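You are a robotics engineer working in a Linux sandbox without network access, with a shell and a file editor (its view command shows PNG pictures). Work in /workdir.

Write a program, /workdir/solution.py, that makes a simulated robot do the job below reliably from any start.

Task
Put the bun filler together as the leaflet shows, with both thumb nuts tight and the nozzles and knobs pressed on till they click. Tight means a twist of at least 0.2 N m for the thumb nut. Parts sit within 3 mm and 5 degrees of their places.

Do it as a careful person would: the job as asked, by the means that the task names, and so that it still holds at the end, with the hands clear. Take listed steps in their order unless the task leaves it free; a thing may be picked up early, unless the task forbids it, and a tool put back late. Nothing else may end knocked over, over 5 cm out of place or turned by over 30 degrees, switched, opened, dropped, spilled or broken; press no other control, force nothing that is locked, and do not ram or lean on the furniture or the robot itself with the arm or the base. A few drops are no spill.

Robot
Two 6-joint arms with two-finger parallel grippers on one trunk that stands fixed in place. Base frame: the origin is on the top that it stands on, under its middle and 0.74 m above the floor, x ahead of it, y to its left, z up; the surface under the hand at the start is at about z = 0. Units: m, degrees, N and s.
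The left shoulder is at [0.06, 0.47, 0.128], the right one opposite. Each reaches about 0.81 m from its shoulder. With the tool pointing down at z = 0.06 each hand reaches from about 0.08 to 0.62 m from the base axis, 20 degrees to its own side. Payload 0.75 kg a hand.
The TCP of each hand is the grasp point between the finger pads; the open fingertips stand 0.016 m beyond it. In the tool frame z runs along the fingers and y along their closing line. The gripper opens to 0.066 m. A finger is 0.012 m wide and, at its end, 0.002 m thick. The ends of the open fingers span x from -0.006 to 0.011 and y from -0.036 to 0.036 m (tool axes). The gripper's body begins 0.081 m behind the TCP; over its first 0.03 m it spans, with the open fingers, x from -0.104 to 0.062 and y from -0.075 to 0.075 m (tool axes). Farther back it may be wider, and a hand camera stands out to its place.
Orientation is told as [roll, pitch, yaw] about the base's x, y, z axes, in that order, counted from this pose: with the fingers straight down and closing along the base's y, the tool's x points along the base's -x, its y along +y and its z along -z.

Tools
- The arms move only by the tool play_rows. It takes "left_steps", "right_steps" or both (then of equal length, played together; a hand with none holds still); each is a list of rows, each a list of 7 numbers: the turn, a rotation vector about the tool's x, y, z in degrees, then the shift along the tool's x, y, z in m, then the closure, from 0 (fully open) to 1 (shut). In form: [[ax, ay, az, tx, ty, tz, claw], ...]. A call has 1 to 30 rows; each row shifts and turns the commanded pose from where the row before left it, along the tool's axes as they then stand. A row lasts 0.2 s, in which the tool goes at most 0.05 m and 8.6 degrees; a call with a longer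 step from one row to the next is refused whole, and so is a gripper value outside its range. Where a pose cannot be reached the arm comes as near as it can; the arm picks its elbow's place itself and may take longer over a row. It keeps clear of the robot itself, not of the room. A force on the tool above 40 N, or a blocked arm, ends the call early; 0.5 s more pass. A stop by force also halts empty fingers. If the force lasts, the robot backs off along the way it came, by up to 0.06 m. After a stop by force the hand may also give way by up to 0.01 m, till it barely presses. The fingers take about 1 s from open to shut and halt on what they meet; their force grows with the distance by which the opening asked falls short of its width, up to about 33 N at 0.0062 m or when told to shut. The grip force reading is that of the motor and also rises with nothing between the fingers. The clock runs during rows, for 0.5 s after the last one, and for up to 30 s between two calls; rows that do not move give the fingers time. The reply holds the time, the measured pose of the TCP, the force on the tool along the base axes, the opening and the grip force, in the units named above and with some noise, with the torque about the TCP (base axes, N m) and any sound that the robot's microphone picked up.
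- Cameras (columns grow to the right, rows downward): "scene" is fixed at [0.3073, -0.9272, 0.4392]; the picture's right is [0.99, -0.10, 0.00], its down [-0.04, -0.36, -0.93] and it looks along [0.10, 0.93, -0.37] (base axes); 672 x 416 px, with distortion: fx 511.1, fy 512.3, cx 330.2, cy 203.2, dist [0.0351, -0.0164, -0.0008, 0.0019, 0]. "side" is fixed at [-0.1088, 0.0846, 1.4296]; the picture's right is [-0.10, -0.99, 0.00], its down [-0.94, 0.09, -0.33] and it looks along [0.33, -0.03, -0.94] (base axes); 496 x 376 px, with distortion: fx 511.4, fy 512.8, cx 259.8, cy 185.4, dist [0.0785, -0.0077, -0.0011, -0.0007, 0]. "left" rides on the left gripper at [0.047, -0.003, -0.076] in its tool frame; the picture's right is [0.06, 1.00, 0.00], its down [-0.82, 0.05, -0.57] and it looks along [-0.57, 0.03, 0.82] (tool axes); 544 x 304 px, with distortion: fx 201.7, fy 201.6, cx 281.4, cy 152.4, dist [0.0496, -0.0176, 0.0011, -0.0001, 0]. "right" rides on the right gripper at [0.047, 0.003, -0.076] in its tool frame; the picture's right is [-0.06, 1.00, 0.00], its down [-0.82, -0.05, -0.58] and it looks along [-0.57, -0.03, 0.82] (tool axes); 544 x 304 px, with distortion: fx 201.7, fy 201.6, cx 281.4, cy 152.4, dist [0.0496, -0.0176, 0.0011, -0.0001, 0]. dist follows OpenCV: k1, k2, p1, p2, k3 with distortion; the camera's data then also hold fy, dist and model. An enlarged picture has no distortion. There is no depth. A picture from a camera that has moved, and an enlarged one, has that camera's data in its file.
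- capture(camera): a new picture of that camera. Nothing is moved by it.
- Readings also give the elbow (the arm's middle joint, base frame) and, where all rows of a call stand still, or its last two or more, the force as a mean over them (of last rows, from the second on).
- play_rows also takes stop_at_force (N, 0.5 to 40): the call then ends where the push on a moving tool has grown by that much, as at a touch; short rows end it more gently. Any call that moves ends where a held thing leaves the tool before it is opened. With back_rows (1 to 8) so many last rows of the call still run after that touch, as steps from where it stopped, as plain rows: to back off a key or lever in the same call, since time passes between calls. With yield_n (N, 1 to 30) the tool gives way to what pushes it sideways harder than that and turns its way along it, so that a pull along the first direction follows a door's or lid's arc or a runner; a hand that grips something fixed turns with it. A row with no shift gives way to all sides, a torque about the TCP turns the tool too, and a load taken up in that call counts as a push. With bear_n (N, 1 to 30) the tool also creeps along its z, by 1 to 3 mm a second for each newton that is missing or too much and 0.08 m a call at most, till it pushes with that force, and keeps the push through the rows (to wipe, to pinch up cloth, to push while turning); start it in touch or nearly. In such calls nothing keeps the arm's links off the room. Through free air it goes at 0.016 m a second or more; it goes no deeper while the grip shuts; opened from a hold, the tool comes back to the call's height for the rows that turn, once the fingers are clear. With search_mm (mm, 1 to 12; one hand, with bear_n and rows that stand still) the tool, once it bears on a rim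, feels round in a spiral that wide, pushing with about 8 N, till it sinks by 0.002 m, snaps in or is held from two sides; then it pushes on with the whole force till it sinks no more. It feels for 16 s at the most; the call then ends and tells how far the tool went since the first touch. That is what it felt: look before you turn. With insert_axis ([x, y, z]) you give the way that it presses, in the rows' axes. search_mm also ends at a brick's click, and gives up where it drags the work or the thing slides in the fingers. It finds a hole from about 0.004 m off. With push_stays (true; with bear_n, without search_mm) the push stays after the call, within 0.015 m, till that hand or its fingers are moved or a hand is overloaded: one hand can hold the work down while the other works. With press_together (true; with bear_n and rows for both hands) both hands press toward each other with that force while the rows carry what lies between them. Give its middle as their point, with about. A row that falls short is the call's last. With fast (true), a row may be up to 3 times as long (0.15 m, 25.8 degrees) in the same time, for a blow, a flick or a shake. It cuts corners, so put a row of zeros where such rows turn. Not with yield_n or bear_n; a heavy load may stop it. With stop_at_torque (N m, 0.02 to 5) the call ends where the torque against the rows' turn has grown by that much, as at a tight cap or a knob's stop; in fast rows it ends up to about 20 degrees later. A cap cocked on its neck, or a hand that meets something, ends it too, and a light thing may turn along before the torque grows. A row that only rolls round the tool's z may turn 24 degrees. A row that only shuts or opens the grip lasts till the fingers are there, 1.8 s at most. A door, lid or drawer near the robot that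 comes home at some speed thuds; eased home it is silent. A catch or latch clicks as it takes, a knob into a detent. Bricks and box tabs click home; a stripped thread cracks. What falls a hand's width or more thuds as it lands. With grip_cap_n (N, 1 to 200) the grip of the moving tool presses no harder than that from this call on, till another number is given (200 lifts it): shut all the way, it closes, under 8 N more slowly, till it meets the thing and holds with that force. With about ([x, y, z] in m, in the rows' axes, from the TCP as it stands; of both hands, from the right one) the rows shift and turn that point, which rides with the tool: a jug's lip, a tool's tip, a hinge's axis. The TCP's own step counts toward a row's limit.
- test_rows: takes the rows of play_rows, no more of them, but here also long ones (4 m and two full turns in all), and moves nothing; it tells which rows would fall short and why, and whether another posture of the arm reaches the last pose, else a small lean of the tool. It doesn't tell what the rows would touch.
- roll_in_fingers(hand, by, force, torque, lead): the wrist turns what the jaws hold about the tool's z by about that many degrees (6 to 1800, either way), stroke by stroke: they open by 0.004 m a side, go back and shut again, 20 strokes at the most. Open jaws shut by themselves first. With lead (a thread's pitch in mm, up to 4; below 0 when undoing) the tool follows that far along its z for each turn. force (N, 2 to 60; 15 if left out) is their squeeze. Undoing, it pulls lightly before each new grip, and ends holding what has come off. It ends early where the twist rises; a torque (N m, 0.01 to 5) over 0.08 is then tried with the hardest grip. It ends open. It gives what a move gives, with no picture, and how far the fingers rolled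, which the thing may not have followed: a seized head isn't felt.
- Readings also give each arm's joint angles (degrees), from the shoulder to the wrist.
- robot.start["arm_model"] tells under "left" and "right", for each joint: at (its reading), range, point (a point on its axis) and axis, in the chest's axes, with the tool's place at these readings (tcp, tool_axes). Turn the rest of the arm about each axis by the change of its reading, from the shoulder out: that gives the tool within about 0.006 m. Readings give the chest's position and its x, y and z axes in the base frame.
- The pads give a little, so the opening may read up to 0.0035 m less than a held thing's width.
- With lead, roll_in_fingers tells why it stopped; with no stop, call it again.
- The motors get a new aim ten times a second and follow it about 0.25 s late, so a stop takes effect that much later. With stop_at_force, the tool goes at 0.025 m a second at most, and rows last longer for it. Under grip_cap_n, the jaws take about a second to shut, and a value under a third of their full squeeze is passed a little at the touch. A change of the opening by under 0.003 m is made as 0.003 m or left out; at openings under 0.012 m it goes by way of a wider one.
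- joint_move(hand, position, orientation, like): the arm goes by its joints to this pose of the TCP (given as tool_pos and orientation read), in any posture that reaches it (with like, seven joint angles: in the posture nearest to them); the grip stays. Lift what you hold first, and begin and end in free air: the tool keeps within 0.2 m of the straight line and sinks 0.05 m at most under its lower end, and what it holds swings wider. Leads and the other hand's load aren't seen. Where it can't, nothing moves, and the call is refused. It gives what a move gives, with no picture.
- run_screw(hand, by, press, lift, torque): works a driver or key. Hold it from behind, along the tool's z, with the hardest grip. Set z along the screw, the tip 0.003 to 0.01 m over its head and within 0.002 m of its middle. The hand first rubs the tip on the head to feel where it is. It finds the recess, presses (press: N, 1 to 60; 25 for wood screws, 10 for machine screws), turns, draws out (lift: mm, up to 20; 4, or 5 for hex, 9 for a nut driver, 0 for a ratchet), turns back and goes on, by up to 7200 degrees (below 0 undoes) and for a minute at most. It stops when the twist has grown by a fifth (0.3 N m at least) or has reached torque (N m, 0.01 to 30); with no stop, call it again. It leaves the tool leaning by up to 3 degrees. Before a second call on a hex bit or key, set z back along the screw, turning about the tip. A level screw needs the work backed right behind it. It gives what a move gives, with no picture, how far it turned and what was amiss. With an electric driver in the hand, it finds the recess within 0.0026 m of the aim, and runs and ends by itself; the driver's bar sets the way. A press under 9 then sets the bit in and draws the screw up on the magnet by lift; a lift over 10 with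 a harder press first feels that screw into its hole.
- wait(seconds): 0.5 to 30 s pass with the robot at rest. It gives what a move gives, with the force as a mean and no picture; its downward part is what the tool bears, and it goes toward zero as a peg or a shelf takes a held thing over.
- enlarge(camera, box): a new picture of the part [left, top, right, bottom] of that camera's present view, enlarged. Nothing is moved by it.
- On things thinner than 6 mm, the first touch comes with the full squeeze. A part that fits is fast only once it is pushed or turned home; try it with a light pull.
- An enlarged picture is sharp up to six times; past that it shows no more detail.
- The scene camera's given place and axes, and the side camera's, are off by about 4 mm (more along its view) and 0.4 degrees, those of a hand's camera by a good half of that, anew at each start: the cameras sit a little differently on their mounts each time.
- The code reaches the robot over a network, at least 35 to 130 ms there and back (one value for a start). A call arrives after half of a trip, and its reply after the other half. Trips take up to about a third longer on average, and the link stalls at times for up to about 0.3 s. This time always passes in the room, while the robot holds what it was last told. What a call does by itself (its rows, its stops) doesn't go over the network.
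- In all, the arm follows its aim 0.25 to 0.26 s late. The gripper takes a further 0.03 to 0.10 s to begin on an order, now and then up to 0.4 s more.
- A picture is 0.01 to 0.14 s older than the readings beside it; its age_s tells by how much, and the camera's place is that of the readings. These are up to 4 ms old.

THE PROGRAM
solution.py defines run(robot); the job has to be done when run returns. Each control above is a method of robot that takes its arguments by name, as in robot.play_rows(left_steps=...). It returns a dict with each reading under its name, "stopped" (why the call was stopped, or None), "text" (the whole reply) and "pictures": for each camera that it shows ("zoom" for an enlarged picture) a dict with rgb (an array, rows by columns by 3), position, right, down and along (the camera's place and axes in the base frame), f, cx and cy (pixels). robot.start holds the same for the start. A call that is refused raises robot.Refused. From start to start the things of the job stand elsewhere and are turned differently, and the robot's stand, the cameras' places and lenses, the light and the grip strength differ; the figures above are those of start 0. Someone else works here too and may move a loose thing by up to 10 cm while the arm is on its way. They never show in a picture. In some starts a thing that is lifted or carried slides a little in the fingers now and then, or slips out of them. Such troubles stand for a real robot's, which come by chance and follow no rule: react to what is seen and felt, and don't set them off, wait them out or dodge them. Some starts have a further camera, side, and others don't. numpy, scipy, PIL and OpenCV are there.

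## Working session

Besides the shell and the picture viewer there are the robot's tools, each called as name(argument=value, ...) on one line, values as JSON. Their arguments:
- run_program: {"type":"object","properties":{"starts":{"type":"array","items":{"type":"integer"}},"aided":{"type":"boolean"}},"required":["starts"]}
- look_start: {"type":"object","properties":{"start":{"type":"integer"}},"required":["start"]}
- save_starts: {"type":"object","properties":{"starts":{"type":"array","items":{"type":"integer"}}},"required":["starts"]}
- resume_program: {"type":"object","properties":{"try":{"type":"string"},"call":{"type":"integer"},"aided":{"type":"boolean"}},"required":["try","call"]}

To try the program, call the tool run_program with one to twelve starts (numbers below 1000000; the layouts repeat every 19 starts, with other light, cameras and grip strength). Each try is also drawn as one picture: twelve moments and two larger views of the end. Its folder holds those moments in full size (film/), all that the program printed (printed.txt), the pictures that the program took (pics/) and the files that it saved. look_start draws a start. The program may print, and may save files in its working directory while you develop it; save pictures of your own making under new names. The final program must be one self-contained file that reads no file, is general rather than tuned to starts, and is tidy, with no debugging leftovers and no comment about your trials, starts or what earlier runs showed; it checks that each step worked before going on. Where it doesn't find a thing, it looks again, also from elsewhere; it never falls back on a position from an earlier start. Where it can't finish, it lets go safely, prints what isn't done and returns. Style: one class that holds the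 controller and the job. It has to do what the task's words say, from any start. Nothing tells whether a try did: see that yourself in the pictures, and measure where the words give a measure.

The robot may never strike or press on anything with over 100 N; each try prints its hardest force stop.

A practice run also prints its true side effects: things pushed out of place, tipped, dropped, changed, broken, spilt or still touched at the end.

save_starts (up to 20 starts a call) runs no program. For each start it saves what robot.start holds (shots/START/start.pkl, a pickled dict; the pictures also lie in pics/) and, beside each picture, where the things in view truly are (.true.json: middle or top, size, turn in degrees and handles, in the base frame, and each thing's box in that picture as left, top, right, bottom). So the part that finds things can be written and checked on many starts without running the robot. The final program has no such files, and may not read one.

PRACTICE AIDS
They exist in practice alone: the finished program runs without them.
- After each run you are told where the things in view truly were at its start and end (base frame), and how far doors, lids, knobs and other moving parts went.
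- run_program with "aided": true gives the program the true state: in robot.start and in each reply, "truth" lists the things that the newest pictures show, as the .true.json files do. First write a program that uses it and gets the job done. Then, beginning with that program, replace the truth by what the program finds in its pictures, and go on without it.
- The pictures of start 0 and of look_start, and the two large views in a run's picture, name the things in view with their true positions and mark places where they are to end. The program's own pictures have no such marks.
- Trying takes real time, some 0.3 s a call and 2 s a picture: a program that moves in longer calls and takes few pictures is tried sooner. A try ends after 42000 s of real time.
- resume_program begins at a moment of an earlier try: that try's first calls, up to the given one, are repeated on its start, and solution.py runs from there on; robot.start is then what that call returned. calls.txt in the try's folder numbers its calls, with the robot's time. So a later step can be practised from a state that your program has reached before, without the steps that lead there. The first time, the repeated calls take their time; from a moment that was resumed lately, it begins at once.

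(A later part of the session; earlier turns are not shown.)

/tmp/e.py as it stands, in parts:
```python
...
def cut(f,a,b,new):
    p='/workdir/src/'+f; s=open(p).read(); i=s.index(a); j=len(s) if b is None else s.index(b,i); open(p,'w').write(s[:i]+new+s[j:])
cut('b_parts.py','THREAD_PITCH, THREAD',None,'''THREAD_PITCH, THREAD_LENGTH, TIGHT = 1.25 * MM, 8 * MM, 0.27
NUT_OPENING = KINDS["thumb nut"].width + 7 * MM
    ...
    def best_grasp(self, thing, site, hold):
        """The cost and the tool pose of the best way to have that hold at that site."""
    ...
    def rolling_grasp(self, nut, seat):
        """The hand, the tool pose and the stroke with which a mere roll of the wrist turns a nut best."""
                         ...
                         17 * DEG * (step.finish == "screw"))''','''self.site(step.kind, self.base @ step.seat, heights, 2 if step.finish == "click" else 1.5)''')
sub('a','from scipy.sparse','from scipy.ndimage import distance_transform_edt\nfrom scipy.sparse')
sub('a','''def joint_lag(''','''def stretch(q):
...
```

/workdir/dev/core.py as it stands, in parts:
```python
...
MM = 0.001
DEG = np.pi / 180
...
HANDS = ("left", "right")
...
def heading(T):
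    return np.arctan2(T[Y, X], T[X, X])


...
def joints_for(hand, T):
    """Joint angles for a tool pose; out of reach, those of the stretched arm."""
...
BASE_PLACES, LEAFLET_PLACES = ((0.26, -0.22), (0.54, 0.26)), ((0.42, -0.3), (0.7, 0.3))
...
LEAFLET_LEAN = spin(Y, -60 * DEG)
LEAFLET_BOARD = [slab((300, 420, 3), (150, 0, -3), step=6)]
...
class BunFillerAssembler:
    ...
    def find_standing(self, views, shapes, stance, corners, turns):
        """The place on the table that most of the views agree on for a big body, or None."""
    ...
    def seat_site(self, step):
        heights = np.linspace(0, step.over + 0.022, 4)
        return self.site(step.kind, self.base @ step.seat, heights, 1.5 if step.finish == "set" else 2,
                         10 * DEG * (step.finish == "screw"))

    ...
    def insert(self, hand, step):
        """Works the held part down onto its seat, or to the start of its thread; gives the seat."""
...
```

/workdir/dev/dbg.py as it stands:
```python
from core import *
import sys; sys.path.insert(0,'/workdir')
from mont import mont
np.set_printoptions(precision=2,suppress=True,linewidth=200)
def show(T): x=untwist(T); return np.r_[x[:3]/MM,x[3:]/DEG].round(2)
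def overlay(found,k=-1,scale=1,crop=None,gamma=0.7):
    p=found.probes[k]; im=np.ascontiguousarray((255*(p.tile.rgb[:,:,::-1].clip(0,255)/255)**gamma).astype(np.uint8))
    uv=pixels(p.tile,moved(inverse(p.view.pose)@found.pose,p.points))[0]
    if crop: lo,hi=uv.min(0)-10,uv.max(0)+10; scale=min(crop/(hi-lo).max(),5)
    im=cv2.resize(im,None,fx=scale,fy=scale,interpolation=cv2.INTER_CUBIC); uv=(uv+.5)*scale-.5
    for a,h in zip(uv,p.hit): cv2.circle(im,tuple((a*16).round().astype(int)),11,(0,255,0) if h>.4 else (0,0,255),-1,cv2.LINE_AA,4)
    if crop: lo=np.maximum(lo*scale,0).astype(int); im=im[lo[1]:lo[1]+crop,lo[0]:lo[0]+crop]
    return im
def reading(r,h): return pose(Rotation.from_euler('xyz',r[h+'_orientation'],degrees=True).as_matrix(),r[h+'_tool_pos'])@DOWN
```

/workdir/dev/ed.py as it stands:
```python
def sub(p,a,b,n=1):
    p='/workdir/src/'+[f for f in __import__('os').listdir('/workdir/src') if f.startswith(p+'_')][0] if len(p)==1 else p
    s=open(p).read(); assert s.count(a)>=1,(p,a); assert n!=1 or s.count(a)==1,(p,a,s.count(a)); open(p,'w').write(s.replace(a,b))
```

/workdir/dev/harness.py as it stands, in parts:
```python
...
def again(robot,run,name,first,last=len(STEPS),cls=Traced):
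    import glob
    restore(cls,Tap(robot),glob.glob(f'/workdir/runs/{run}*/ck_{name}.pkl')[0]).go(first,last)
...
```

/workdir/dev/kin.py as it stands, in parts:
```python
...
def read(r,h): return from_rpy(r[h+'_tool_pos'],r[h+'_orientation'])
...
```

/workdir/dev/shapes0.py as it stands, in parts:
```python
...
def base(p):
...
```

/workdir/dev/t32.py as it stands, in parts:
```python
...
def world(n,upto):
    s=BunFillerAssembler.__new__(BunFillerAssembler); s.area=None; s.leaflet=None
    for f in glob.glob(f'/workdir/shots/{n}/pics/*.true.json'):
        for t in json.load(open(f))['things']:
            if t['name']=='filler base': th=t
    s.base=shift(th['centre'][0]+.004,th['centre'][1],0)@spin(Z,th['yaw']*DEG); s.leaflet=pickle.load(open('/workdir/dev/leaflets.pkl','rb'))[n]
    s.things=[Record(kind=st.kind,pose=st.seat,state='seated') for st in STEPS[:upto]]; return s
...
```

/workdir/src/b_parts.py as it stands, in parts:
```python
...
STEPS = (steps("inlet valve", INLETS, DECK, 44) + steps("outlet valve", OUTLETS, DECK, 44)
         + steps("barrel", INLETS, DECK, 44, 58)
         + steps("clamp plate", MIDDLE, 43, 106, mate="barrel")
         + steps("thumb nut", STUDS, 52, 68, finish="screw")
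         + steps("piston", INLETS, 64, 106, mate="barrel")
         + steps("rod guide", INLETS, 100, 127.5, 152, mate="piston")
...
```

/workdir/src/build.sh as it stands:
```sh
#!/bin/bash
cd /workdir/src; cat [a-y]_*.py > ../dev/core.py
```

```bash
cd /workdir; cat dev/harness.py dev/ed.py dev/t32.py; cat sm lg; ls runs
```

```text
"""Practice harness: logging, overlays, checkpoints."""
import sys,os,pickle,time,copy,traceback
import core
from dbg import *
class Tap:
    def __init__(s,robot): s._r=robot; s.n=0; s.start=robot.start; s.Refused=robot.Refused; s.t=robot.start.get('time_s',0); s.f=open('log.txt','a',buffering=1); s.texts=open('texts.txt','a',buffering=1); s.truth=robot.start.get('truth')
    def __getattr__(s,k):
        fn=getattr(s._r,k)
        def call(**a):
            r=fn(**a); s.n+=1; s.t=r.get('time_s',s.t); s.truth=r.get('truth') or s.truth
            if k!='enlarge':
                s.texts.write(f'--- {s.n} {k} {({x:(y if not x.endswith("steps") else len(y)) for x,y in a.items()})}\n{r["text"]}\n')
                if r['stopped']: s.log('STOP',r['stopped'][:110])
                x=[l for l in r['text'].split('\n') if l and not l.startswith(('left','right','chest','time','stop'))]
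                if x: s.log('TEXT',x,[k for k in r if 'sound' in k or 'heard' in k])
            return r
        return call
    def log(s,*a): s.f.write(f'[{s.n} {s.t:.0f}s] '+' '.join(f'{x:.2f}' if isinstance(x,float) else str(x) for x in a)+'\n')
class P(pickle.Pickler):
    def persistent_id(s,o):
        if isinstance(o,Record) and getattr(o,'name',None) in KINDS and KINDS[o.name] is o: return o.name
class U(pickle.Unpickler):
    def persistent_load(s,n): return KINDS[n]
def dump(o,f): P(open(f,'wb')).dump(o)
def load(f): return U(open(f,'rb')).load()
def checkpoint(job,name):
    st={k:v for k,v in vars(job).items() if k not in('robot',) and not callable(v)}
    dump(dict(st=st,n=job.robot.n,pics=job.robot.start['pictures'],t=job.robot.t),f'ck_{name}.pkl'); job.robot.log('checkpoint',name)
def restore(cls,tap,path,back=0):
    d=load(path); job=cls.__new__(cls); vars(job).update(oriented=True,seat_empty=True); vars(job).update(d['st']); job.robot=tap; job.reply=d['st'].get('reply',tap.start); tap.start=dict(tap.start,pictures=d['pics']); tap.n=d['n']-back; return job
def snap(job,name,im):
    os.makedirs('dbg',exist_ok=True); cv2.imwrite(f'dbg/{job.robot.n:04d}_{name}.jpg',im,[cv2.IMWRITE_JPEG_QUALITY,88])
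def slim(view):
    return Record(camera=view.camera,pose=view.pose,fingers=[T for _,T in view.bodies],pics=[t.pic for t in view.tiles])
def fat(v):
    return Record(camera=v.camera,pose=v.pose,bodies=[([FINGER],T) for T in v.fingers],tiles=[_tile_of(dict(p,rgb=cv2.imread(p['rgb'])[:,:,::-1]) if isinstance(p['rgb'],str) else p) for p in v.pics])
_tile=core.tile_of
def _tile_of(p,w=None):
    w=p['white'] if w is None else w; t=_tile(p,w); t.pic=dict(p,white=w); return t
core.tile_of=_tile_of
import functools,inspect
class Traced(BunFillerAssembler):
    """Logs what the job does."""
    snaps=True
    def log(s,*a): s.robot.log(*a)
    def trace(s):
        s.__dict__.setdefault('moves',[]); s.__dict__.setdefault('views',[]); f0=core.__dict__.setdefault('_fit0',core.fit); s0=core.__dict__.setdefault('_seek0',core.seek); depth=[0]
        def note(f,guess,tag,view,shapes,a,k):
            fr=sys._getframe(2); who=fr.f_code.co_name
            if who=='examine': who=fr.f_back.f_code.co_name
            if who not in SNAP: return
            s.log('    ',who,tag,f'q{f.quality:.2f} e{f.extent:.0f}',show(inverse(guess)@f.pose).round(1))
            if s.snaps and f.probes: snap(s,who+'_'+tag,overlay(f))
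        def fit(view,shapes,guess,*a,**k):
            f=f0(view,shapes,guess,*a,**k)
            if not depth[0]: note(f,guess,'fit',view,shapes,a,k)
            return f
        def seek(view,shapes,guess,*a,**k):
            depth[0]+=1
            try: f=s0(view,shapes,guess,*a,**k)
            finally: depth[0]-=1
            note(f,guess,'seek',view,shapes,a,k); return f
        core.fit,core.seek=fit,seek
        def pr(*a):
            s.log('PRINT',*a); print(*a)
        core.print=pr
    def drive(s,hand,path,speed=1.0,free=True,**o):
        a=s.arms[hand]; r=dict(h=hand,q0=s.joints(hand),goal=np.array(path[-1]),d0=a.direction.copy(),drift=a.drift.copy(),droop=a.droop[1],free=free,t0=s.robot.t,tip=s.tip(hand),held=a.held.kind.name if a.held else None,off=a.offset.copy())
        ok=super().drive(hand,path,speed,free,**o)
        r.update(q=s.joints(hand),d=a.direction.copy(),cmd=a.command.copy(),t=s.robot.t,ok=ok); s.moves.append(r); return ok
    def where(s,hand,seat): return (show(inverse(seat)@s.held_pose(hand))[:3].round(1) if s.arms[hand].held else None),'F',s.reply[hand+'_force']
    def settle(s,hand,target,*a,**k):
        n=s.robot.n; ok=super().settle(hand,target,*a,**k); s.log('   settle',ok,s.robot.n-n,((s.tool(hand)-target)[:3]@np.r_[s.tip(hand),1]/MM).round(1)); return ok
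    def sink(s,hand,seat,*a,**k):
        s._seat=seat; ok=super().sink(hand,seat,*a,**k); s.log('  SINK',ok,*s.where(hand,seat)); return ok
    def stir(s,hand,*a,**k):
        s.log('   stir from',*s.where(hand,s._seat)); return super().stir(hand,*a,**k)
    def bear(s,hand,target,force):
        super().bear(hand,target,force); s.log('   bear',force,((s.tool(hand)-target)[:3]@np.r_[s.tip(hand),1]/MM).round(1),*s.where(hand,s._seat),s.opening(hand)/MM)
    def press(s,hand,target,force):
        s._pt=target; s._pl=[]
        try: super().press(hand,target,force)
        finally: s._pt=None
        s.log('  PRESS',force,s.clicked,' '.join(s._pl))
    def follow(s,hand,postures,push=0,**o):
        ok=super().follow(hand,postures,push,**o)
        if getattr(s,'_pt',None) is not None: s._pl.append('%.0f:%.1f,%.1f,%.1f/%.0f'%(push,*(s.miss(hand,s._pt)/MM),s.reply[hand+'_force'][2]))
        return ok
    def insert(s,hand,step):
        if step.finish!='set': checkpoint(s,'pre%d'%[x is step for x in STEPS].index(True))
        return super().insert(hand,step)
    def plan(s,thing,step):
        t=time.process_time(); m=super().plan(thing,step); tl=lambda T:int(round(np.arctan2(-T[2,0],-T[2,2])/DEG))
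        s.log('PLAN',thing.kind.name,(thing.pose[:3,3]/MM).round(),None if m is None else f'{m.hand} {tl(m.take)}/{tl(m.put)} cost {m.cost:.1f} to {"seat" if m.place is None else (m.place[:3,3]/MM).round()}',f'{time.process_time()-t:.0f}s'); return m
    def measure_hold(s,hand,view=None):
        super().measure_hold(hand,view); a=s.arms[hand]
        s.log('   hold',(a.hold@lift(a.held.kind.grip))[:3,3].round(4)/MM,'axis',(np.arcsin(a.hold[:2,2])/DEG).round(1),'w',s.opening(hand)/MM)
    def spot(s,view):
        s.views.append(dict(view=slim(view),known=list(s.things),close=[],base=s.base,leaflet=s.leaflet)); t=time.process_time(); n=len(s.things); super().spot(view)
        s.log('SPOT',view.camera,(view.pose[:3,3]/MM).round(),f'{time.process_time()-t:.0f}s',len(s.views[-1]['close']),'looks',[x.kind.name for x in s.things[n:]])
        snap(s,'wide',view.tiles[0].pic['rgb'][:,:,::-1])
    def identify(s,camera,rivals):
        s._ex=[]; rivals=list(rivals); n=len(s.things); ex=s.examine
        def examine(view,kind,T,*a):
            f=ex(view,kind,T,*a); s._ex.append((view,kind,T,f)); return f
        s.examine=examine
        try: super().identify(camera,rivals)
        finally: del s.examine
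        ok=len(s.things)>n
        s.views[-1]['close'].append(dict(view=slim(s._ex[0][0]),rivals=rivals,ok=ok,res=[(k.name,T,f.quality,f.extent,f.pose) for v,k,T,f in s._ex]))
        v,k,T,f=max(s._ex,key=lambda e:e[3].quality); s._ex=None
        if f.probes:
            im=overlay(f); cv2.putText(im,f'{ok} {k.name} {T[2,2]:.1f} q{f.quality:.2f} s{max(g.score for g in rivals):.2f}',(5,25),0,.8,(0,255,255),2); snap(s,'id',im)
    def placement(s,hand,thing,step):
        e=super().placement(hand,thing,step); s.log('PLACED',thing.kind.name,show(e).round(1),'clicked',s.clicked,s.truth(s.base@step.seat@lift(thing.kind.height/2))); return e
    def truth(s,T):
        try:
            tr=s.robot.truth
            if not tr: return ''
            if isinstance(tr,dict): tr=tr['things']
            b=min(tr,key=lambda t:length(np.array(t['centre'])-T[:3,3]))
            return f"truth {b['name']} {((np.array(b['centre'])-T[:3,3])/MM).round()} tilt {b.get('tilt')}" if length(np.array(b['centre'])-T[:3,3])<.03 else ''
        except Exception as e: return repr(e)+str(s.robot.truth)[:200]
    def stroke_range(s,*a):
        r=super().stroke_range(*a); s.log('STROKES',np.array(r)/DEG); return r
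    def play(s,hand,*a,**o):
        ok=super().play(hand,*a,**o)
        if 'stop_at_torque' in o:
            s._k+=1
            if s._k%5==1 or not ok: s.log('   turn',s._k,*s.where(hand,s._seat),'T',s.reply[hand+'_torque'][2],s.opening(hand)/MM,(s.arms[hand].drift/MM).round(1))
        return ok
    def screw(s,hand,seat):
        s._k=0; s._seat=seat; ok=super().screw(hand,seat); s.log('SCREWED',ok,s._k); return ok
    def search(s,*a,**k):
        super().search(*a,**k); s.log('MISSING',[k.name for k in s.missing()])
    def carry_out(s,step):
        i=[x is step for x in STEPS].index(True); s.log('STEP',i,step.kind.name); s._seat=s.base@step.seat; super().carry_out(step); checkpoint(s,i)
    def go(s,first=None,last=len(STEPS)):
        s.trace()
        try:
            if first is None:
                if not s.persist(s.get_bearings): return
                s.log('base',show(s.base),'leaflet',None if s.leaflet is None else show(s.leaflet)); checkpoint(s,'bearings')
            if first in (None,'search'):
                if not s.persist(s.search): return
                for t in s.things: s.log('  thing',t.kind.name,(middle_of(t.kind,t.pose)/MM).round(),t.pose[:3,2].round(2),s.truth(t.pose@lift(t.kind.height/2)))
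                checkpoint(s,'search'); first=0
            for i in range(first,last):
                if not s.persist(s.carry_out,STEPS[i]): s.log('FAILED',i); print('FAILED',i); break
            else: s.log('DONE',last)
            s.persist(s.park)
        except Exception: s.log(traceback.format_exc()); print(traceback.format_exc())
        checkpoint(s,'end')
def again(robot,run,name,first,last=len(STEPS),cls=Traced):
    import glob
    restore(cls,Tap(robot),glob.glob(f'/workdir/runs/{run}*/ck_{name}.pkl')[0]).go(first,last)
SNAP=('locate','measure_hold','measure_seat','measure_filler','placement')
def sub(p,a,b,n=1):
    p='/workdir/src/'+[f for f in __import__('os').listdir('/workdir/src') if f.startswith(p+'_')][0] if len(p)==1 else p
    s=open(p).read(); assert s.count(a)>=1,(p,a); assert n!=1 or s.count(a)==1,(p,a,s.count(a)); open(p,'w').write(s.replace(a,b))
from harness import *
import json,glob
def world(n,upto):
    s=BunFillerAssembler.__new__(BunFillerAssembler); s.area=None; s.leaflet=None
    for f in glob.glob(f'/workdir/shots/{n}/pics/*.true.json'):
        for t in json.load(open(f))['things']:
            if t['name']=='filler base': th=t
    s.base=shift(th['centre'][0]+.004,th['centre'][1],0)@spin(Z,th['yaw']*DEG); s.leaflet=pickle.load(open('/workdir/dev/leaflets.pkl','rb'))[n]
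    s.things=[Record(kind=st.kind,pose=st.seat,state='seated') for st in STEPS[:upto]]; return s
if __name__=='__main__':
  for n in range(19):
    out=[]
    for i in map(int,sys.argv[1:]):
        s=world(n,i); step=STEPS[i]; site=s.seat_site(step); th=Record(kind=step.kind); o=[]
        for h in np.flatnonzero(np.isfinite(site.costs.min(1).ravel())):
            c,T=s.best_grasp(th,site,h)
            if T is not None: o.append((c,h,T))
        o.sort(key=lambda x:x[0])
        for c,h,T in o[:2]:
            hand=HANDS[h//72]; q=joints_for(hand,T); r=np.array(s.stroke_range(hand,T@GRIP@inverse(ROLLING_GRIP),.0346))/DEG if step.finish=='screw' else ''
            out.append(f'{i}:{hand[0]} c{c:.1f} lean{(h%72)*5-175} e{q[2]/DEG:.0f} {r}')
    print(n,' | '.join(out))
#!/bin/bash
# sm RUN START : compact summary of a traced run
./lg $1 $2 | awk '
/STEP/{t=$2; sub(/\]/,"",t); printf "\n%s %s %s:", t, $4, $5}
/PLAN/{p=$0; sub(/.*\] /,"",p); sub(/ [0-9]+s$/,"",p)}
/ locate /{if(lp!=p){x=p; sub(/ cost/,"",x); sub(/ to seat/,"",x); printf " <%s>", x; lp=p}}
/SINK False/{printf " stuck%s", $7}
/ bear /{b++}
/PRESS/{printf " press(%s,%s)", $4, $5}
/settle False/{printf " ~"}
/STROKES/{printf " strokes%s%s",$4,$5}
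/SCREWED/{printf " screwed(%s,%s)", $4, $5}
/STOP/{ if ($0 ~ /torque/) printf " T"; else {x=$0; sub(/.*\): /,"",x); printf " STOP[%s]", substr(x,1,40)}}
/heard/{x=$0; sub(/.*heard: /,"",x); sub(/'"'"'.*/,"",x); printf " *%s*", x}
/PLACED/{x=$0; sub(/.*PLACED [a-z ]*/,"",x); sub(/clicked (True|False)/,"",x); sub(/truth [a-z ]*/,"",x); printf " =%s", x}
/PRINT/{x=$0; sub(/.*PRINT /,"",x); printf " !!%s", x}
/MISSING/{printf " %s %s", $2, substr($0,index($0,"MISSING"))}
/ base /{print}
/DONE|FAILED|Error/{printf "\n%s", $0}
END{print ""}'
#!/bin/bash
# lg RUN [START]
d=$(ls -d /workdir/runs/$1_start${2:-*} | head -1); cat $d/log.txt | tr -s ' ' | sed 's/\[ /[/g; s/ \]/]/g'
002_start1
003_start0
004_start0
005_start0
005_start21
006_start0
006_start19
006_start3
007_start0
008_start0
008_start3
009_start0
009_start11
009_start2
009_start4
010_start0
011_start0
012_start0
013_start0
014_start0
015_start0
016_start0
017_start0
018_start0
019_start0
020_start0
021_start0
022_start0
023_start0
024_start0
025_start0
026_start0
027_start0
028_start0
029_start0
029_start1
030_start1
031_start1
032_start1
033_start1
034_start12
```

```bash
cd /workdir; python - <<'E'
s=open('/tmp/e.py').read()
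head=s[:s.index("cut('b_parts.py'")]
rest=s[s.index("sub('a','from scipy.sparse'"):]
mid="""sub('g','''        return self.site(step.kind, self.base @ step.seat, heights, 1.5 if step.finish == "set" else 2,
                         10 * DEG * (step.finish == "screw"))''','''        return self.site(step.kind, self.base @ step.seat, heights, 2 if step.finish == "click" else 1.5)''')
"""
open('/tmp/e2.py','w').write(head+mid+rest)
E
cp -r src /tmp/src_bak1; PYTHONPATH=dev python /tmp/e2.py && bash src/build.sh && python -c "
import sys; sys.path.insert(0,'dev'); import core; print('ok')"; python -m pyflakes dev/core.py 2>&1 | head; awk 'length>120' dev/core.py
cat > dev/t37.py <<'E'
from t32 import *
for n in range(19):
    out=[]
    for i in (7,8):
        s=world(n,i); step=STEPS[i]; th=Record(kind=step.kind); t=time.process_time()
        try:
            h,T,st=s.rolling_grasp(th,s.base@step.seat)
            q=joints_for(h,T)
            out.append(f'{i}: {h[0]} st{st/DEG:.0f} tilt{T[2,0]/DEG:.0f},{T[2,1]/DEG:.0f} e{q[2]/DEG:.0f} q6 {q[5]/DEG:.0f} {time.process_time()-t:.1f}s')
        except RuntimeError as e: out.append(f'{i}: NONE')
        site=s.seat_site(step); o=[]
        for h in np.flatnonzero(np.isfinite(site.costs.min(1).ravel())):
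            c,T=s.best_grasp(th,site,h)
            if T is not None: o.append((c,h,T))
        o.sort(key=lambda x:x[0])
        for c,h,T in o[:1]:
            hand=HANDS[h//72]; q=joints_for(hand,T); out.append(f'put {hand[0]} c{c:.1f} lean{(h%72)*5-175} e{q[2]/DEG:.0f}')
    print(n,(s.base[:2,3]/MM).round(),round(heading(s.base)/DEG),' | '.join(out),flush=True)
E
cd dev; python t37.py
```

```text
ok
python3.13: No module named pyflakes
            leaflet = self.find_standing(views, LEAFLET_BOARD, LEAFLET_LEAN, LEAFLET_PLACES, np.arange(-30, 31, 3) * DEG)
0 [408.   5.] -90 7: l st32 tilt0,-6 e46 q6 -144 0.9s | put r c3.9 lean25 e52 | 8: r st120 tilt0,-0 e75 q6 0 0.0s | put r c1.1 lean0 e74
1 [352.  20.] -90 7: l st40 tilt-3,-3 e61 q6 -140 1.1s | put r c2.7 lean20 e56 | 8: r st120 tilt0,-0 e84 q6 0 0.0s | put r c1.1 lean0 e83
2 [448. -91.] 84 7: r st56 tilt0,0 e67 q6 132 0.8s | put r c1.9 lean5 e64 | 8: l st120 tilt-8,-1 e58 q6 0 0.0s | put l c1.6 lean10 e59
3 [401. -30.] -90 7: r st64 tilt-9,-3 e49 q6 -40 0.3s | put r c2.4 lean20 e60 | 8: r st120 tilt0,-0 e84 q6 -0 0.0s | put r c1.1 lean0 e83
4 [402. 170.] -90 7: l st56 tilt-3,-0 e85 q6 -132 0.8s | put l c1.9 lean10 e83 | 8: l st120 tilt-3,-6 e51 q6 -92 0.1s | put l c2.0 lean15 e59
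5 [384. -33.] -94 7: r st64 tilt-9,-3 e56 q6 -36 0.3s | put r c1.9 lean15 e61 | 8: r st120 tilt0,-0 e91 q6 0 0.0s | put r c1.1 lean0 e90
6 [412.  63.] -88 7: l st48 tilt-3,-3 e59 q6 -136 0.9s | put l c2.9 lean5 e56 | 8: r st120 tilt-2,-2 e60 q6 -0 0.0s | put r c1.2 lean5 e63
7 [370.  -9.] -87 7: r st64 tilt-9,-3 e50 q6 -40 0.9s | put r c2.3 lean20 e61 | 8: r st120 tilt0,-0 e85 q6 0 0.0s | put r c1.1 lean0 e84
8 [383. -40.] -89 7: r st64 tilt-6,-3 e54 q6 -40 0.3s | put r c1.8 lean15 e62 | 8: r st120 tilt0,-0 e89 q6 -4 0.0s | put r c1.1 lean0 e88
9 [398.  83.] -89 7: l st48 tilt-3,0 e66 q6 -136 1.0s | put l c2.2 lean10 e62 | 8: r st120 tilt-4,-0 e62 q6 0 0.0s | put r c1.3 lean5 e62
10 [415.  35.] -91 7: l st48 tilt-3,-6 e51 q6 -136 0.8s | put l c5.2 lean0 e49 | 8: r st120 tilt0,-0 e66 q6 -0 0.0s | put r c1.1 lean0 e65
11 [352.  20.] -90 7: l st40 tilt-3,-3 e61 q6 -140 1.0s | put r c2.7 lean20 e56 | 8: r st120 tilt0,-0 e84 q6 0 0.0s | put r c1.1 lean0 e83
12 [441.  15.] -90 7: l st24 tilt4,-2 e37 q6 -148 0.6s | put r c7.8 lean30 e43 | 8: r st120 tilt0,-0 e63 q6 0 0.0s | put r c1.1 lean5 e69
13 [401. -30.] -90 7: r st64 tilt-9,-3 e49 q6 -40 0.3s | put r c2.4 lean20 e60 | 8: r st120 tilt0,-0 e84 q6 -0 0.0s | put r c1.1 lean0 e83
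14 [395.  32.] -88 7: l st40 tilt0,0 e54 q6 -140 0.9s | put l c4.0 lean5 e50 | 8: r st120 tilt-0,-0 e70 q6 -0 0.0s | put r c1.1 lean0 e69
15 [401. -30.] -90 7: r st64 tilt-9,-3 e49 q6 -40 0.4s | put r c2.4 lean20 e60 | 8: r st120 tilt0,-0 e84 q6 -0 0.0s | put r c1.1 lean0 e83
16 [401. -30.] -90 7: r st64 tilt-9,-3 e49 q6 -40 0.4s | put r c2.4 lean20 e60 | 8: r st120 tilt0,-0 e84 q6 -0 0.0s | put r c1.1 lean0 e83
17 [398. -30.] -90 7: r st64 tilt-9,-3 e50 q6 -40 0.3s | put r c2.3 lean20 e61 | 8: r st120 tilt0,-0 e85 q6 -0 0.0s | put r c1.1 lean0 e84
18 [396. -21.] -89 7: r st64 tilt-9,-3 e47 q6 -40 0.6s | put r c2.5 lean20 e58 | 8: r st120 tilt-0,-0 e83 q6 0 0.0s | put r c1.1 lean0 e82
```

```bash
cd /workdir; PYTHONPATH=dev python - <<'E'
from ed import sub
sub('e','''            leaflet = self.find_standing(views, LEAFLET_BOARD, LEAFLET_LEAN, LEAFLET_PLACES, np.arange(-30, 31, 3) * DEG)
''','''            leaflet = self.find_standing(views, LEAFLET_BOARD, LEAFLET_LEAN, LEAFLET_PLACES,
                                         np.arange(-30, 31, 3) * DEG)
''')
E
bash src/build.sh
cat > solution.py <<'E'
import sys; sys.path.insert(0,'/workdir/dev')
from harness import *
def run(robot): again(robot,'034_start12','6',7,9)
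E
./lg 034 | grep -n "checkpoint" | head -12
```

```text
2:[69 107s] checkpoint bearings
29:[115 181s] checkpoint search
53:[147 225s] checkpoint 0
88:[194 288s] checkpoint 1
111:[222 322s] checkpoint 2
132:[249 354s] checkpoint 3
155:[274 387s] checkpoint 4
196:[327 459s] checkpoint 5
230:[374 524s] checkpoint 6
241:[384 544s] checkpoint pre7
345:[534 748s] checkpoint pre7
666:[1471 2200s] checkpoint end
```

resume_program(try="034_start12", call=374, aided=true)

```text
start 12: the program ran to its end; ended at 832 s after 153 calls; force stops 4, the hardest at 40 N; side effects: none; picture: runs/035_start12/film.png
truly, at the start (base frame, m): filler base middle [0.437, 0.015, 0.076], turned -90.0 degrees; inlet valve middle [0.277, 0.172, 0.011], turned -1.0 degrees; outlet valve middle [0.257, -0.146, 0.011], turned 178.0 degrees; pump barrel middle [0.407, 0.257, 0.035], turned 13.0 degrees; piston middle [0.574, -0.354, 0.044], turned 24.0 degrees; rod guide middle [0.079, -0.09, 0.008], turned -19.0 degrees; inlet valve middle [0.199, 0.201, 0.011], turned 51.0 degrees; outlet valve middle [0.26, 0.046, 0.011], turned -124.0 degrees; pump barrel middle [0.397, 0.4, 0.035], turned -60.0 degrees; piston middle [0.248, -0.374, 0.044], turned 115.0 degrees; rod guide middle [0.487, -0.249, 0.008], turned 170.0 degrees; clamp plate middle [0.172, 0.305, 0.005], turned 179.0 degrees; push bar middle [0.13, 0.004, 0.007], turned -16.0 degrees; hopper lid middle [0.513, 0.318, 0.018], turned 89.0 degrees; thumb nut middle [0.409, -0.455, 0.011], turned 42.0 degrees; nozzle middle [0.499, -0.342, 0.018], turned -91.0 degrees
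truly, at the end (base frame, m): filler base middle [0.447, 0.032, 0.076], turned -84.0 degrees; inlet valve middle [0.468, 0.002, 0.047], turned 5.0 degrees; outlet valve middle [0.412, -0.005, 0.048], turned -176.0 degrees; pump barrel middle [0.468, 0.002, 0.071], turned -5.0 degrees; piston middle [0.574, -0.354, 0.044], turned 24.0 degrees; rod guide middle [0.079, -0.09, 0.008], turned -19.0 degrees; inlet valve middle [0.474, -0.053, 0.047], turned 31.0 degrees; outlet valve middle [0.418, -0.058, 0.047], turned -148.0 degrees; pump barrel middle [0.474, -0.053, 0.071], turned -136.0 degrees; piston middle [0.248, -0.374, 0.044], turned 115.0 degrees; rod guide middle [0.487, -0.249, 0.008], turned 170.0 degrees; clamp plate middle [0.47, -0.026, 0.048], turned 96.0 degrees; push bar middle [0.13, 0.004, 0.007], turned -16.0 degrees; hopper lid middle [0.513, 0.318, 0.018], turned 89.0 degrees; thumb nut middle [0.409, -0.455, 0.011], turned 42.0 degrees; nozzle middle [0.499, -0.342, 0.018], turned -91.0 degrees
Setback: the fingers miss the thumb nut
Setback: the fingers miss the thumb nut
Setback: the fingers miss the thumb nut
Setback: the thumb nut is not between the fingers
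Setback: no thumb nut is within reach
Setback: no thumb nut is within reach
Setback: no thumb nut is within reach
FAILED 7
```

```bash
cd /workdir; ./lg 035 | cut -c1-200; ls runs/035_start12 runs/035_start12/dbg
```

```text
[374 524s] STEP 7 thumb nut
[374 524s] PLAN thumb nut [275. -211. -1.] right 30/30 cost 9.8 to seat 0s
[374 524s] PLAN thumb nut [406. -456. -1.] right 30/30 cost 9.8 to seat 0s
[377 528s] locate seek q0.68 e208 [1. 0.8 0.7 -0.3 0.1 0.]
[378 530s] settle True 1 [-1.4 0.7 0.9]
[379 530s] locate seek q0.70 e208 [0.1 -0.1 0.2 -0.5 0.2 0.]
[381 532s] settle True 2 [0.1 -1.1 -1.3]
[384 535s] measure_hold fit q0.63 e166 [0.4 0.4 -0.4 -0.5 0.1 -0.]
[384 535s] measure_hold seek q0.63 e166 [0.5 0.5 -0.4 -0.6 0.1 -0.]
[384 535s] hold [1.4 -0.3 12.] axis [-30.3 -0.1] w 26.40
[384 535s] checkpoint pre7
[387 540s] measure_hold fit q0.65 e331 [-0. -0.1 -0.1 -1.1 0.4 -0.]
[387 540s] measure_hold seek q0.65 e331 [-0. -0.1 -0.1 -1.2 0.5 -0.]
[387 540s] hold [1.3 -0.3 12.3] axis [-31.5 -0.2] w 26.40
[387 540s] measure_filler seek q0.50 e483 [1.1 0.7 0.5 0.4 -0.1 -0.3]
[388 542s] settle True 1 [0.1 -0.9 -2.4]
[389 543s] SINK True [-0.5 -0.1 7.9] F [-0.2, 2.3, -1.4]
[395 549s] measure_filler seek q0.49 e1062 [-0.4 -0.4 -0.7 0.2 0.3 0.1]
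[395 549s] placement fit q0.63 e427 [-0.7 0.6 7. -0.5 -1.2 -0.]
[395 549s] placement seek q0.63 e427 [-0.8 0.7 3. -0.3 -1.3 -0.]
[395 549s] PLACED thumb nut [0.3 0. 8.2 -0.5 -1.2 -0.] clicked False 
[395 549s] STROKES left32 tilt0,-6/e38 1s
[399 560s] locate seek q0.55 e196 [-0.4 -0.3 -0.2 0. 0.1 -0.]
[401 569s] STOP stopped in row 24 (left hand): the force on the tool passed its limit at 40 N (the readings are from after the
[401 569s] settle False 2 [-8.1 -7.6 8.7]
[402 569s] locate seek q0.63 e190 [0.1 0.5 0.3 -0.1 0.2 -0.]
[407 592s] STOP stopped in row 23 (left hand): the force on the tool passed its limit at 40 N (the readings are from after the
[407 592s] settle False 5 [-9.5 -4.9 28.1]
[412 606s] settle False 5 [-20.6 -5.1 -1.9]
[413 607s] PRINT Setback: the fingers miss the thumb nut
[416 611s] STEP 7 thumb nut
[420 618s] measure_filler seek q0.56 e1120 [0.4 -1.3 0.3 -0.3 -0. 0.2]
[420 618s] placement fit q0.65 e425 [-0.8 0.7 7. -0.7 -0.8 -0.]
[420 618s] placement seek q0.65 e425 [-0.8 0.7 3.1 -0.6 -0.8 -0.]
[420 618s] PLACED thumb nut [-0.5 -0.3 8.2 -0.7 -0.8 -0.] clicked False 
[420 618s] STROKES left32 tilt0,-6/e38 1s
[423 625s] locate seek q0.52 e196 [-0.9 0.1 -0.6 0.1 0.1 -0.]
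[425 634s] STOP stopped in row 24 (left hand): the force on the tool passed its limit at 40 N (the readings are from after the
[425 634s] settle False 2 [-8. -5. 17.1]
[426 634s] locate seek q0.63 e206 [0.1 0.6 -0.2 -0. 0.3 -0.]
[431 656s] STOP stopped in row 11 (left hand): the arm was blocked (hand on something outside); the commanded pose is now the 
[431 656s] settle False 5 [-3.9 8.8 14.2]
[441 684s] STOP stopped in row 9 (left hand): the force on the tool passed its limit at 40 N (the readings are from after the 
[441 684s] settle False 10 [-33. 22. 8.5]
[442 685s] PRINT Setback: the fingers miss the thumb nut
[445 688s] STEP 7 thumb nut
[449 692s] measure_filler seek q0.08 e1289 [-0.4 4.2 4.7 0.3 -0.3 1.]
[449 692s] measure_filler seek q0.50 e1677 [-14.6 9.6 0.1 -0.1 -0. 9.]
[449 692s] placement fit q0.65 e427 [-0.6 0.5 5.5 -1.2 -0.6 -0.]
[449 692s] placement seek q0.66 e427 [-0.6 0.5 1.6 -1.4 -0.6 -0.]
[449 692s] PLACED thumb nut [-0.4 -0.3 6.3 -1.2 -0.6 -0.] clicked False truth filler base [-11. -17. 13.] tilt 0
[449 692s] STROKES left32 tilt0,-6/e40 1s
[452 700s] locate seek q0.58 e202 [-9.1 3.1 0.3 0. 0. 0.]
[455 714s] STOP stopped in row 16 (left hand): the arm was blocked (hand on something outside); the commanded pose is now the 
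[455 714s] settle False 3 [-12.7 -6.3 -19.2]
[456 714s] locate seek q0.60 e175 [0.1 0.6 0. -0.2 0.1 -0.]
[458 723s] STOP stopped in row 9 (left hand): the arm was blocked (hand on something outside); the commanded pose is now the m
[458 723s] settle False 2 [-5.4 -0.6 -8.1]
[467 737s] settle False 9 [-6.6 2.3 -7.7]
[470 741s] STOP stopped in row 2 (left hand): the torque grew by the amount asked; the commanded pose is now the measured one
[470 741s] turn 1 27 [6.9 20.9 -7.] F [-7.7, 10.7, -0.9] T 0.03 24.20
[480 755s] settle False 9 [-2. 3. 19.5]
[481 756s] PRINT Setback: the fingers miss the thumb nut
[484 760s] STEP 7 thumb nut
[484 760s] PLAN thumb nut [460. 57. 59.] right 40/40 cost 14.7 to seat 1s
[488 766s] locate seek q0.56 e166 [1.7 1.1 -0.3 -0.1 0. 0.]
[491 773s] settle False 3 [-1.8 -80.1 36.9]
[492 773s] locate seek q0.39 e112 [-0.1 -0.7 0.1 0. 0.1 0.]
[497 787s] settle False 5 [-1. -88. 36.]
[498 789s] PRINT Setback: the thumb nut is not between the fingers
[502 794s] STEP 7 thumb nut
[506 805s] SPOT right [375. -182. 352.] 0s 0 looks []
[510 810s] SPOT right [381. -193. 357.] 0s 0 looks []
[514 814s] SPOT right [380. -196. 361.] 0s 0 looks []
[519 819s] SPOT right [378. -197. 362.] 1s 1 looks ['thumb nut']
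[519 819s] MISSING []
[519 819s] PLAN thumb nut [467. 77. 37.] None 1s
[519 819s] PRINT Setback: no thumb nut is within reach
[521 823s] STEP 7 thumb nut
[521 823s] PLAN thumb nut [467. 77. 37.] None 1s
[521 823s] PRINT Setback: no thumb nut is within reach
[523 826s] STEP 7 thumb nut
[523 826s] PLAN thumb nut [467. 77. 37.] None 1s
[523 826s] PRINT Setback: no thumb nut is within reach
[523 826s] FAILED 7
[527 832s] checkpoint end
runs/035_start12:
calls.txt
ck_end.pkl
ck_pre7.pkl
dbg
film
film.png
log.txt
pics
printed.txt
solution.py
texts.txt

runs/035_start12/dbg:
0377_locate_seek.jpg
0379_locate_seek.jpg
0384_measure_hold_fit.jpg
0384_measure_hold_seek.jpg
0387_measure_filler_seek.jpg
0387_measure_hold_fit.jpg
0387_measure_hold_seek.jpg
0395_measure_filler_seek.jpg
0395_placement_fit.jpg
0395_placement_seek.jpg
0399_locate_seek.jpg
0402_locate_seek.jpg
0420_measure_filler_seek.jpg
0420_placement_fit.jpg
0420_placement_seek.jpg
0423_locate_seek.jpg
0426_locate_seek.jpg
0449_measure_filler_seek.jpg
0449_placement_fit.jpg
0449_placement_seek.jpg
0452_locate_seek.jpg
0456_locate_seek.jpg
0488_locate_seek.jpg
0492_locate_seek.jpg
0506_wide.jpg
0510_wide.jpg
0514_wide.jpg
0519_id.jpg
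0519_wide.jpg
```

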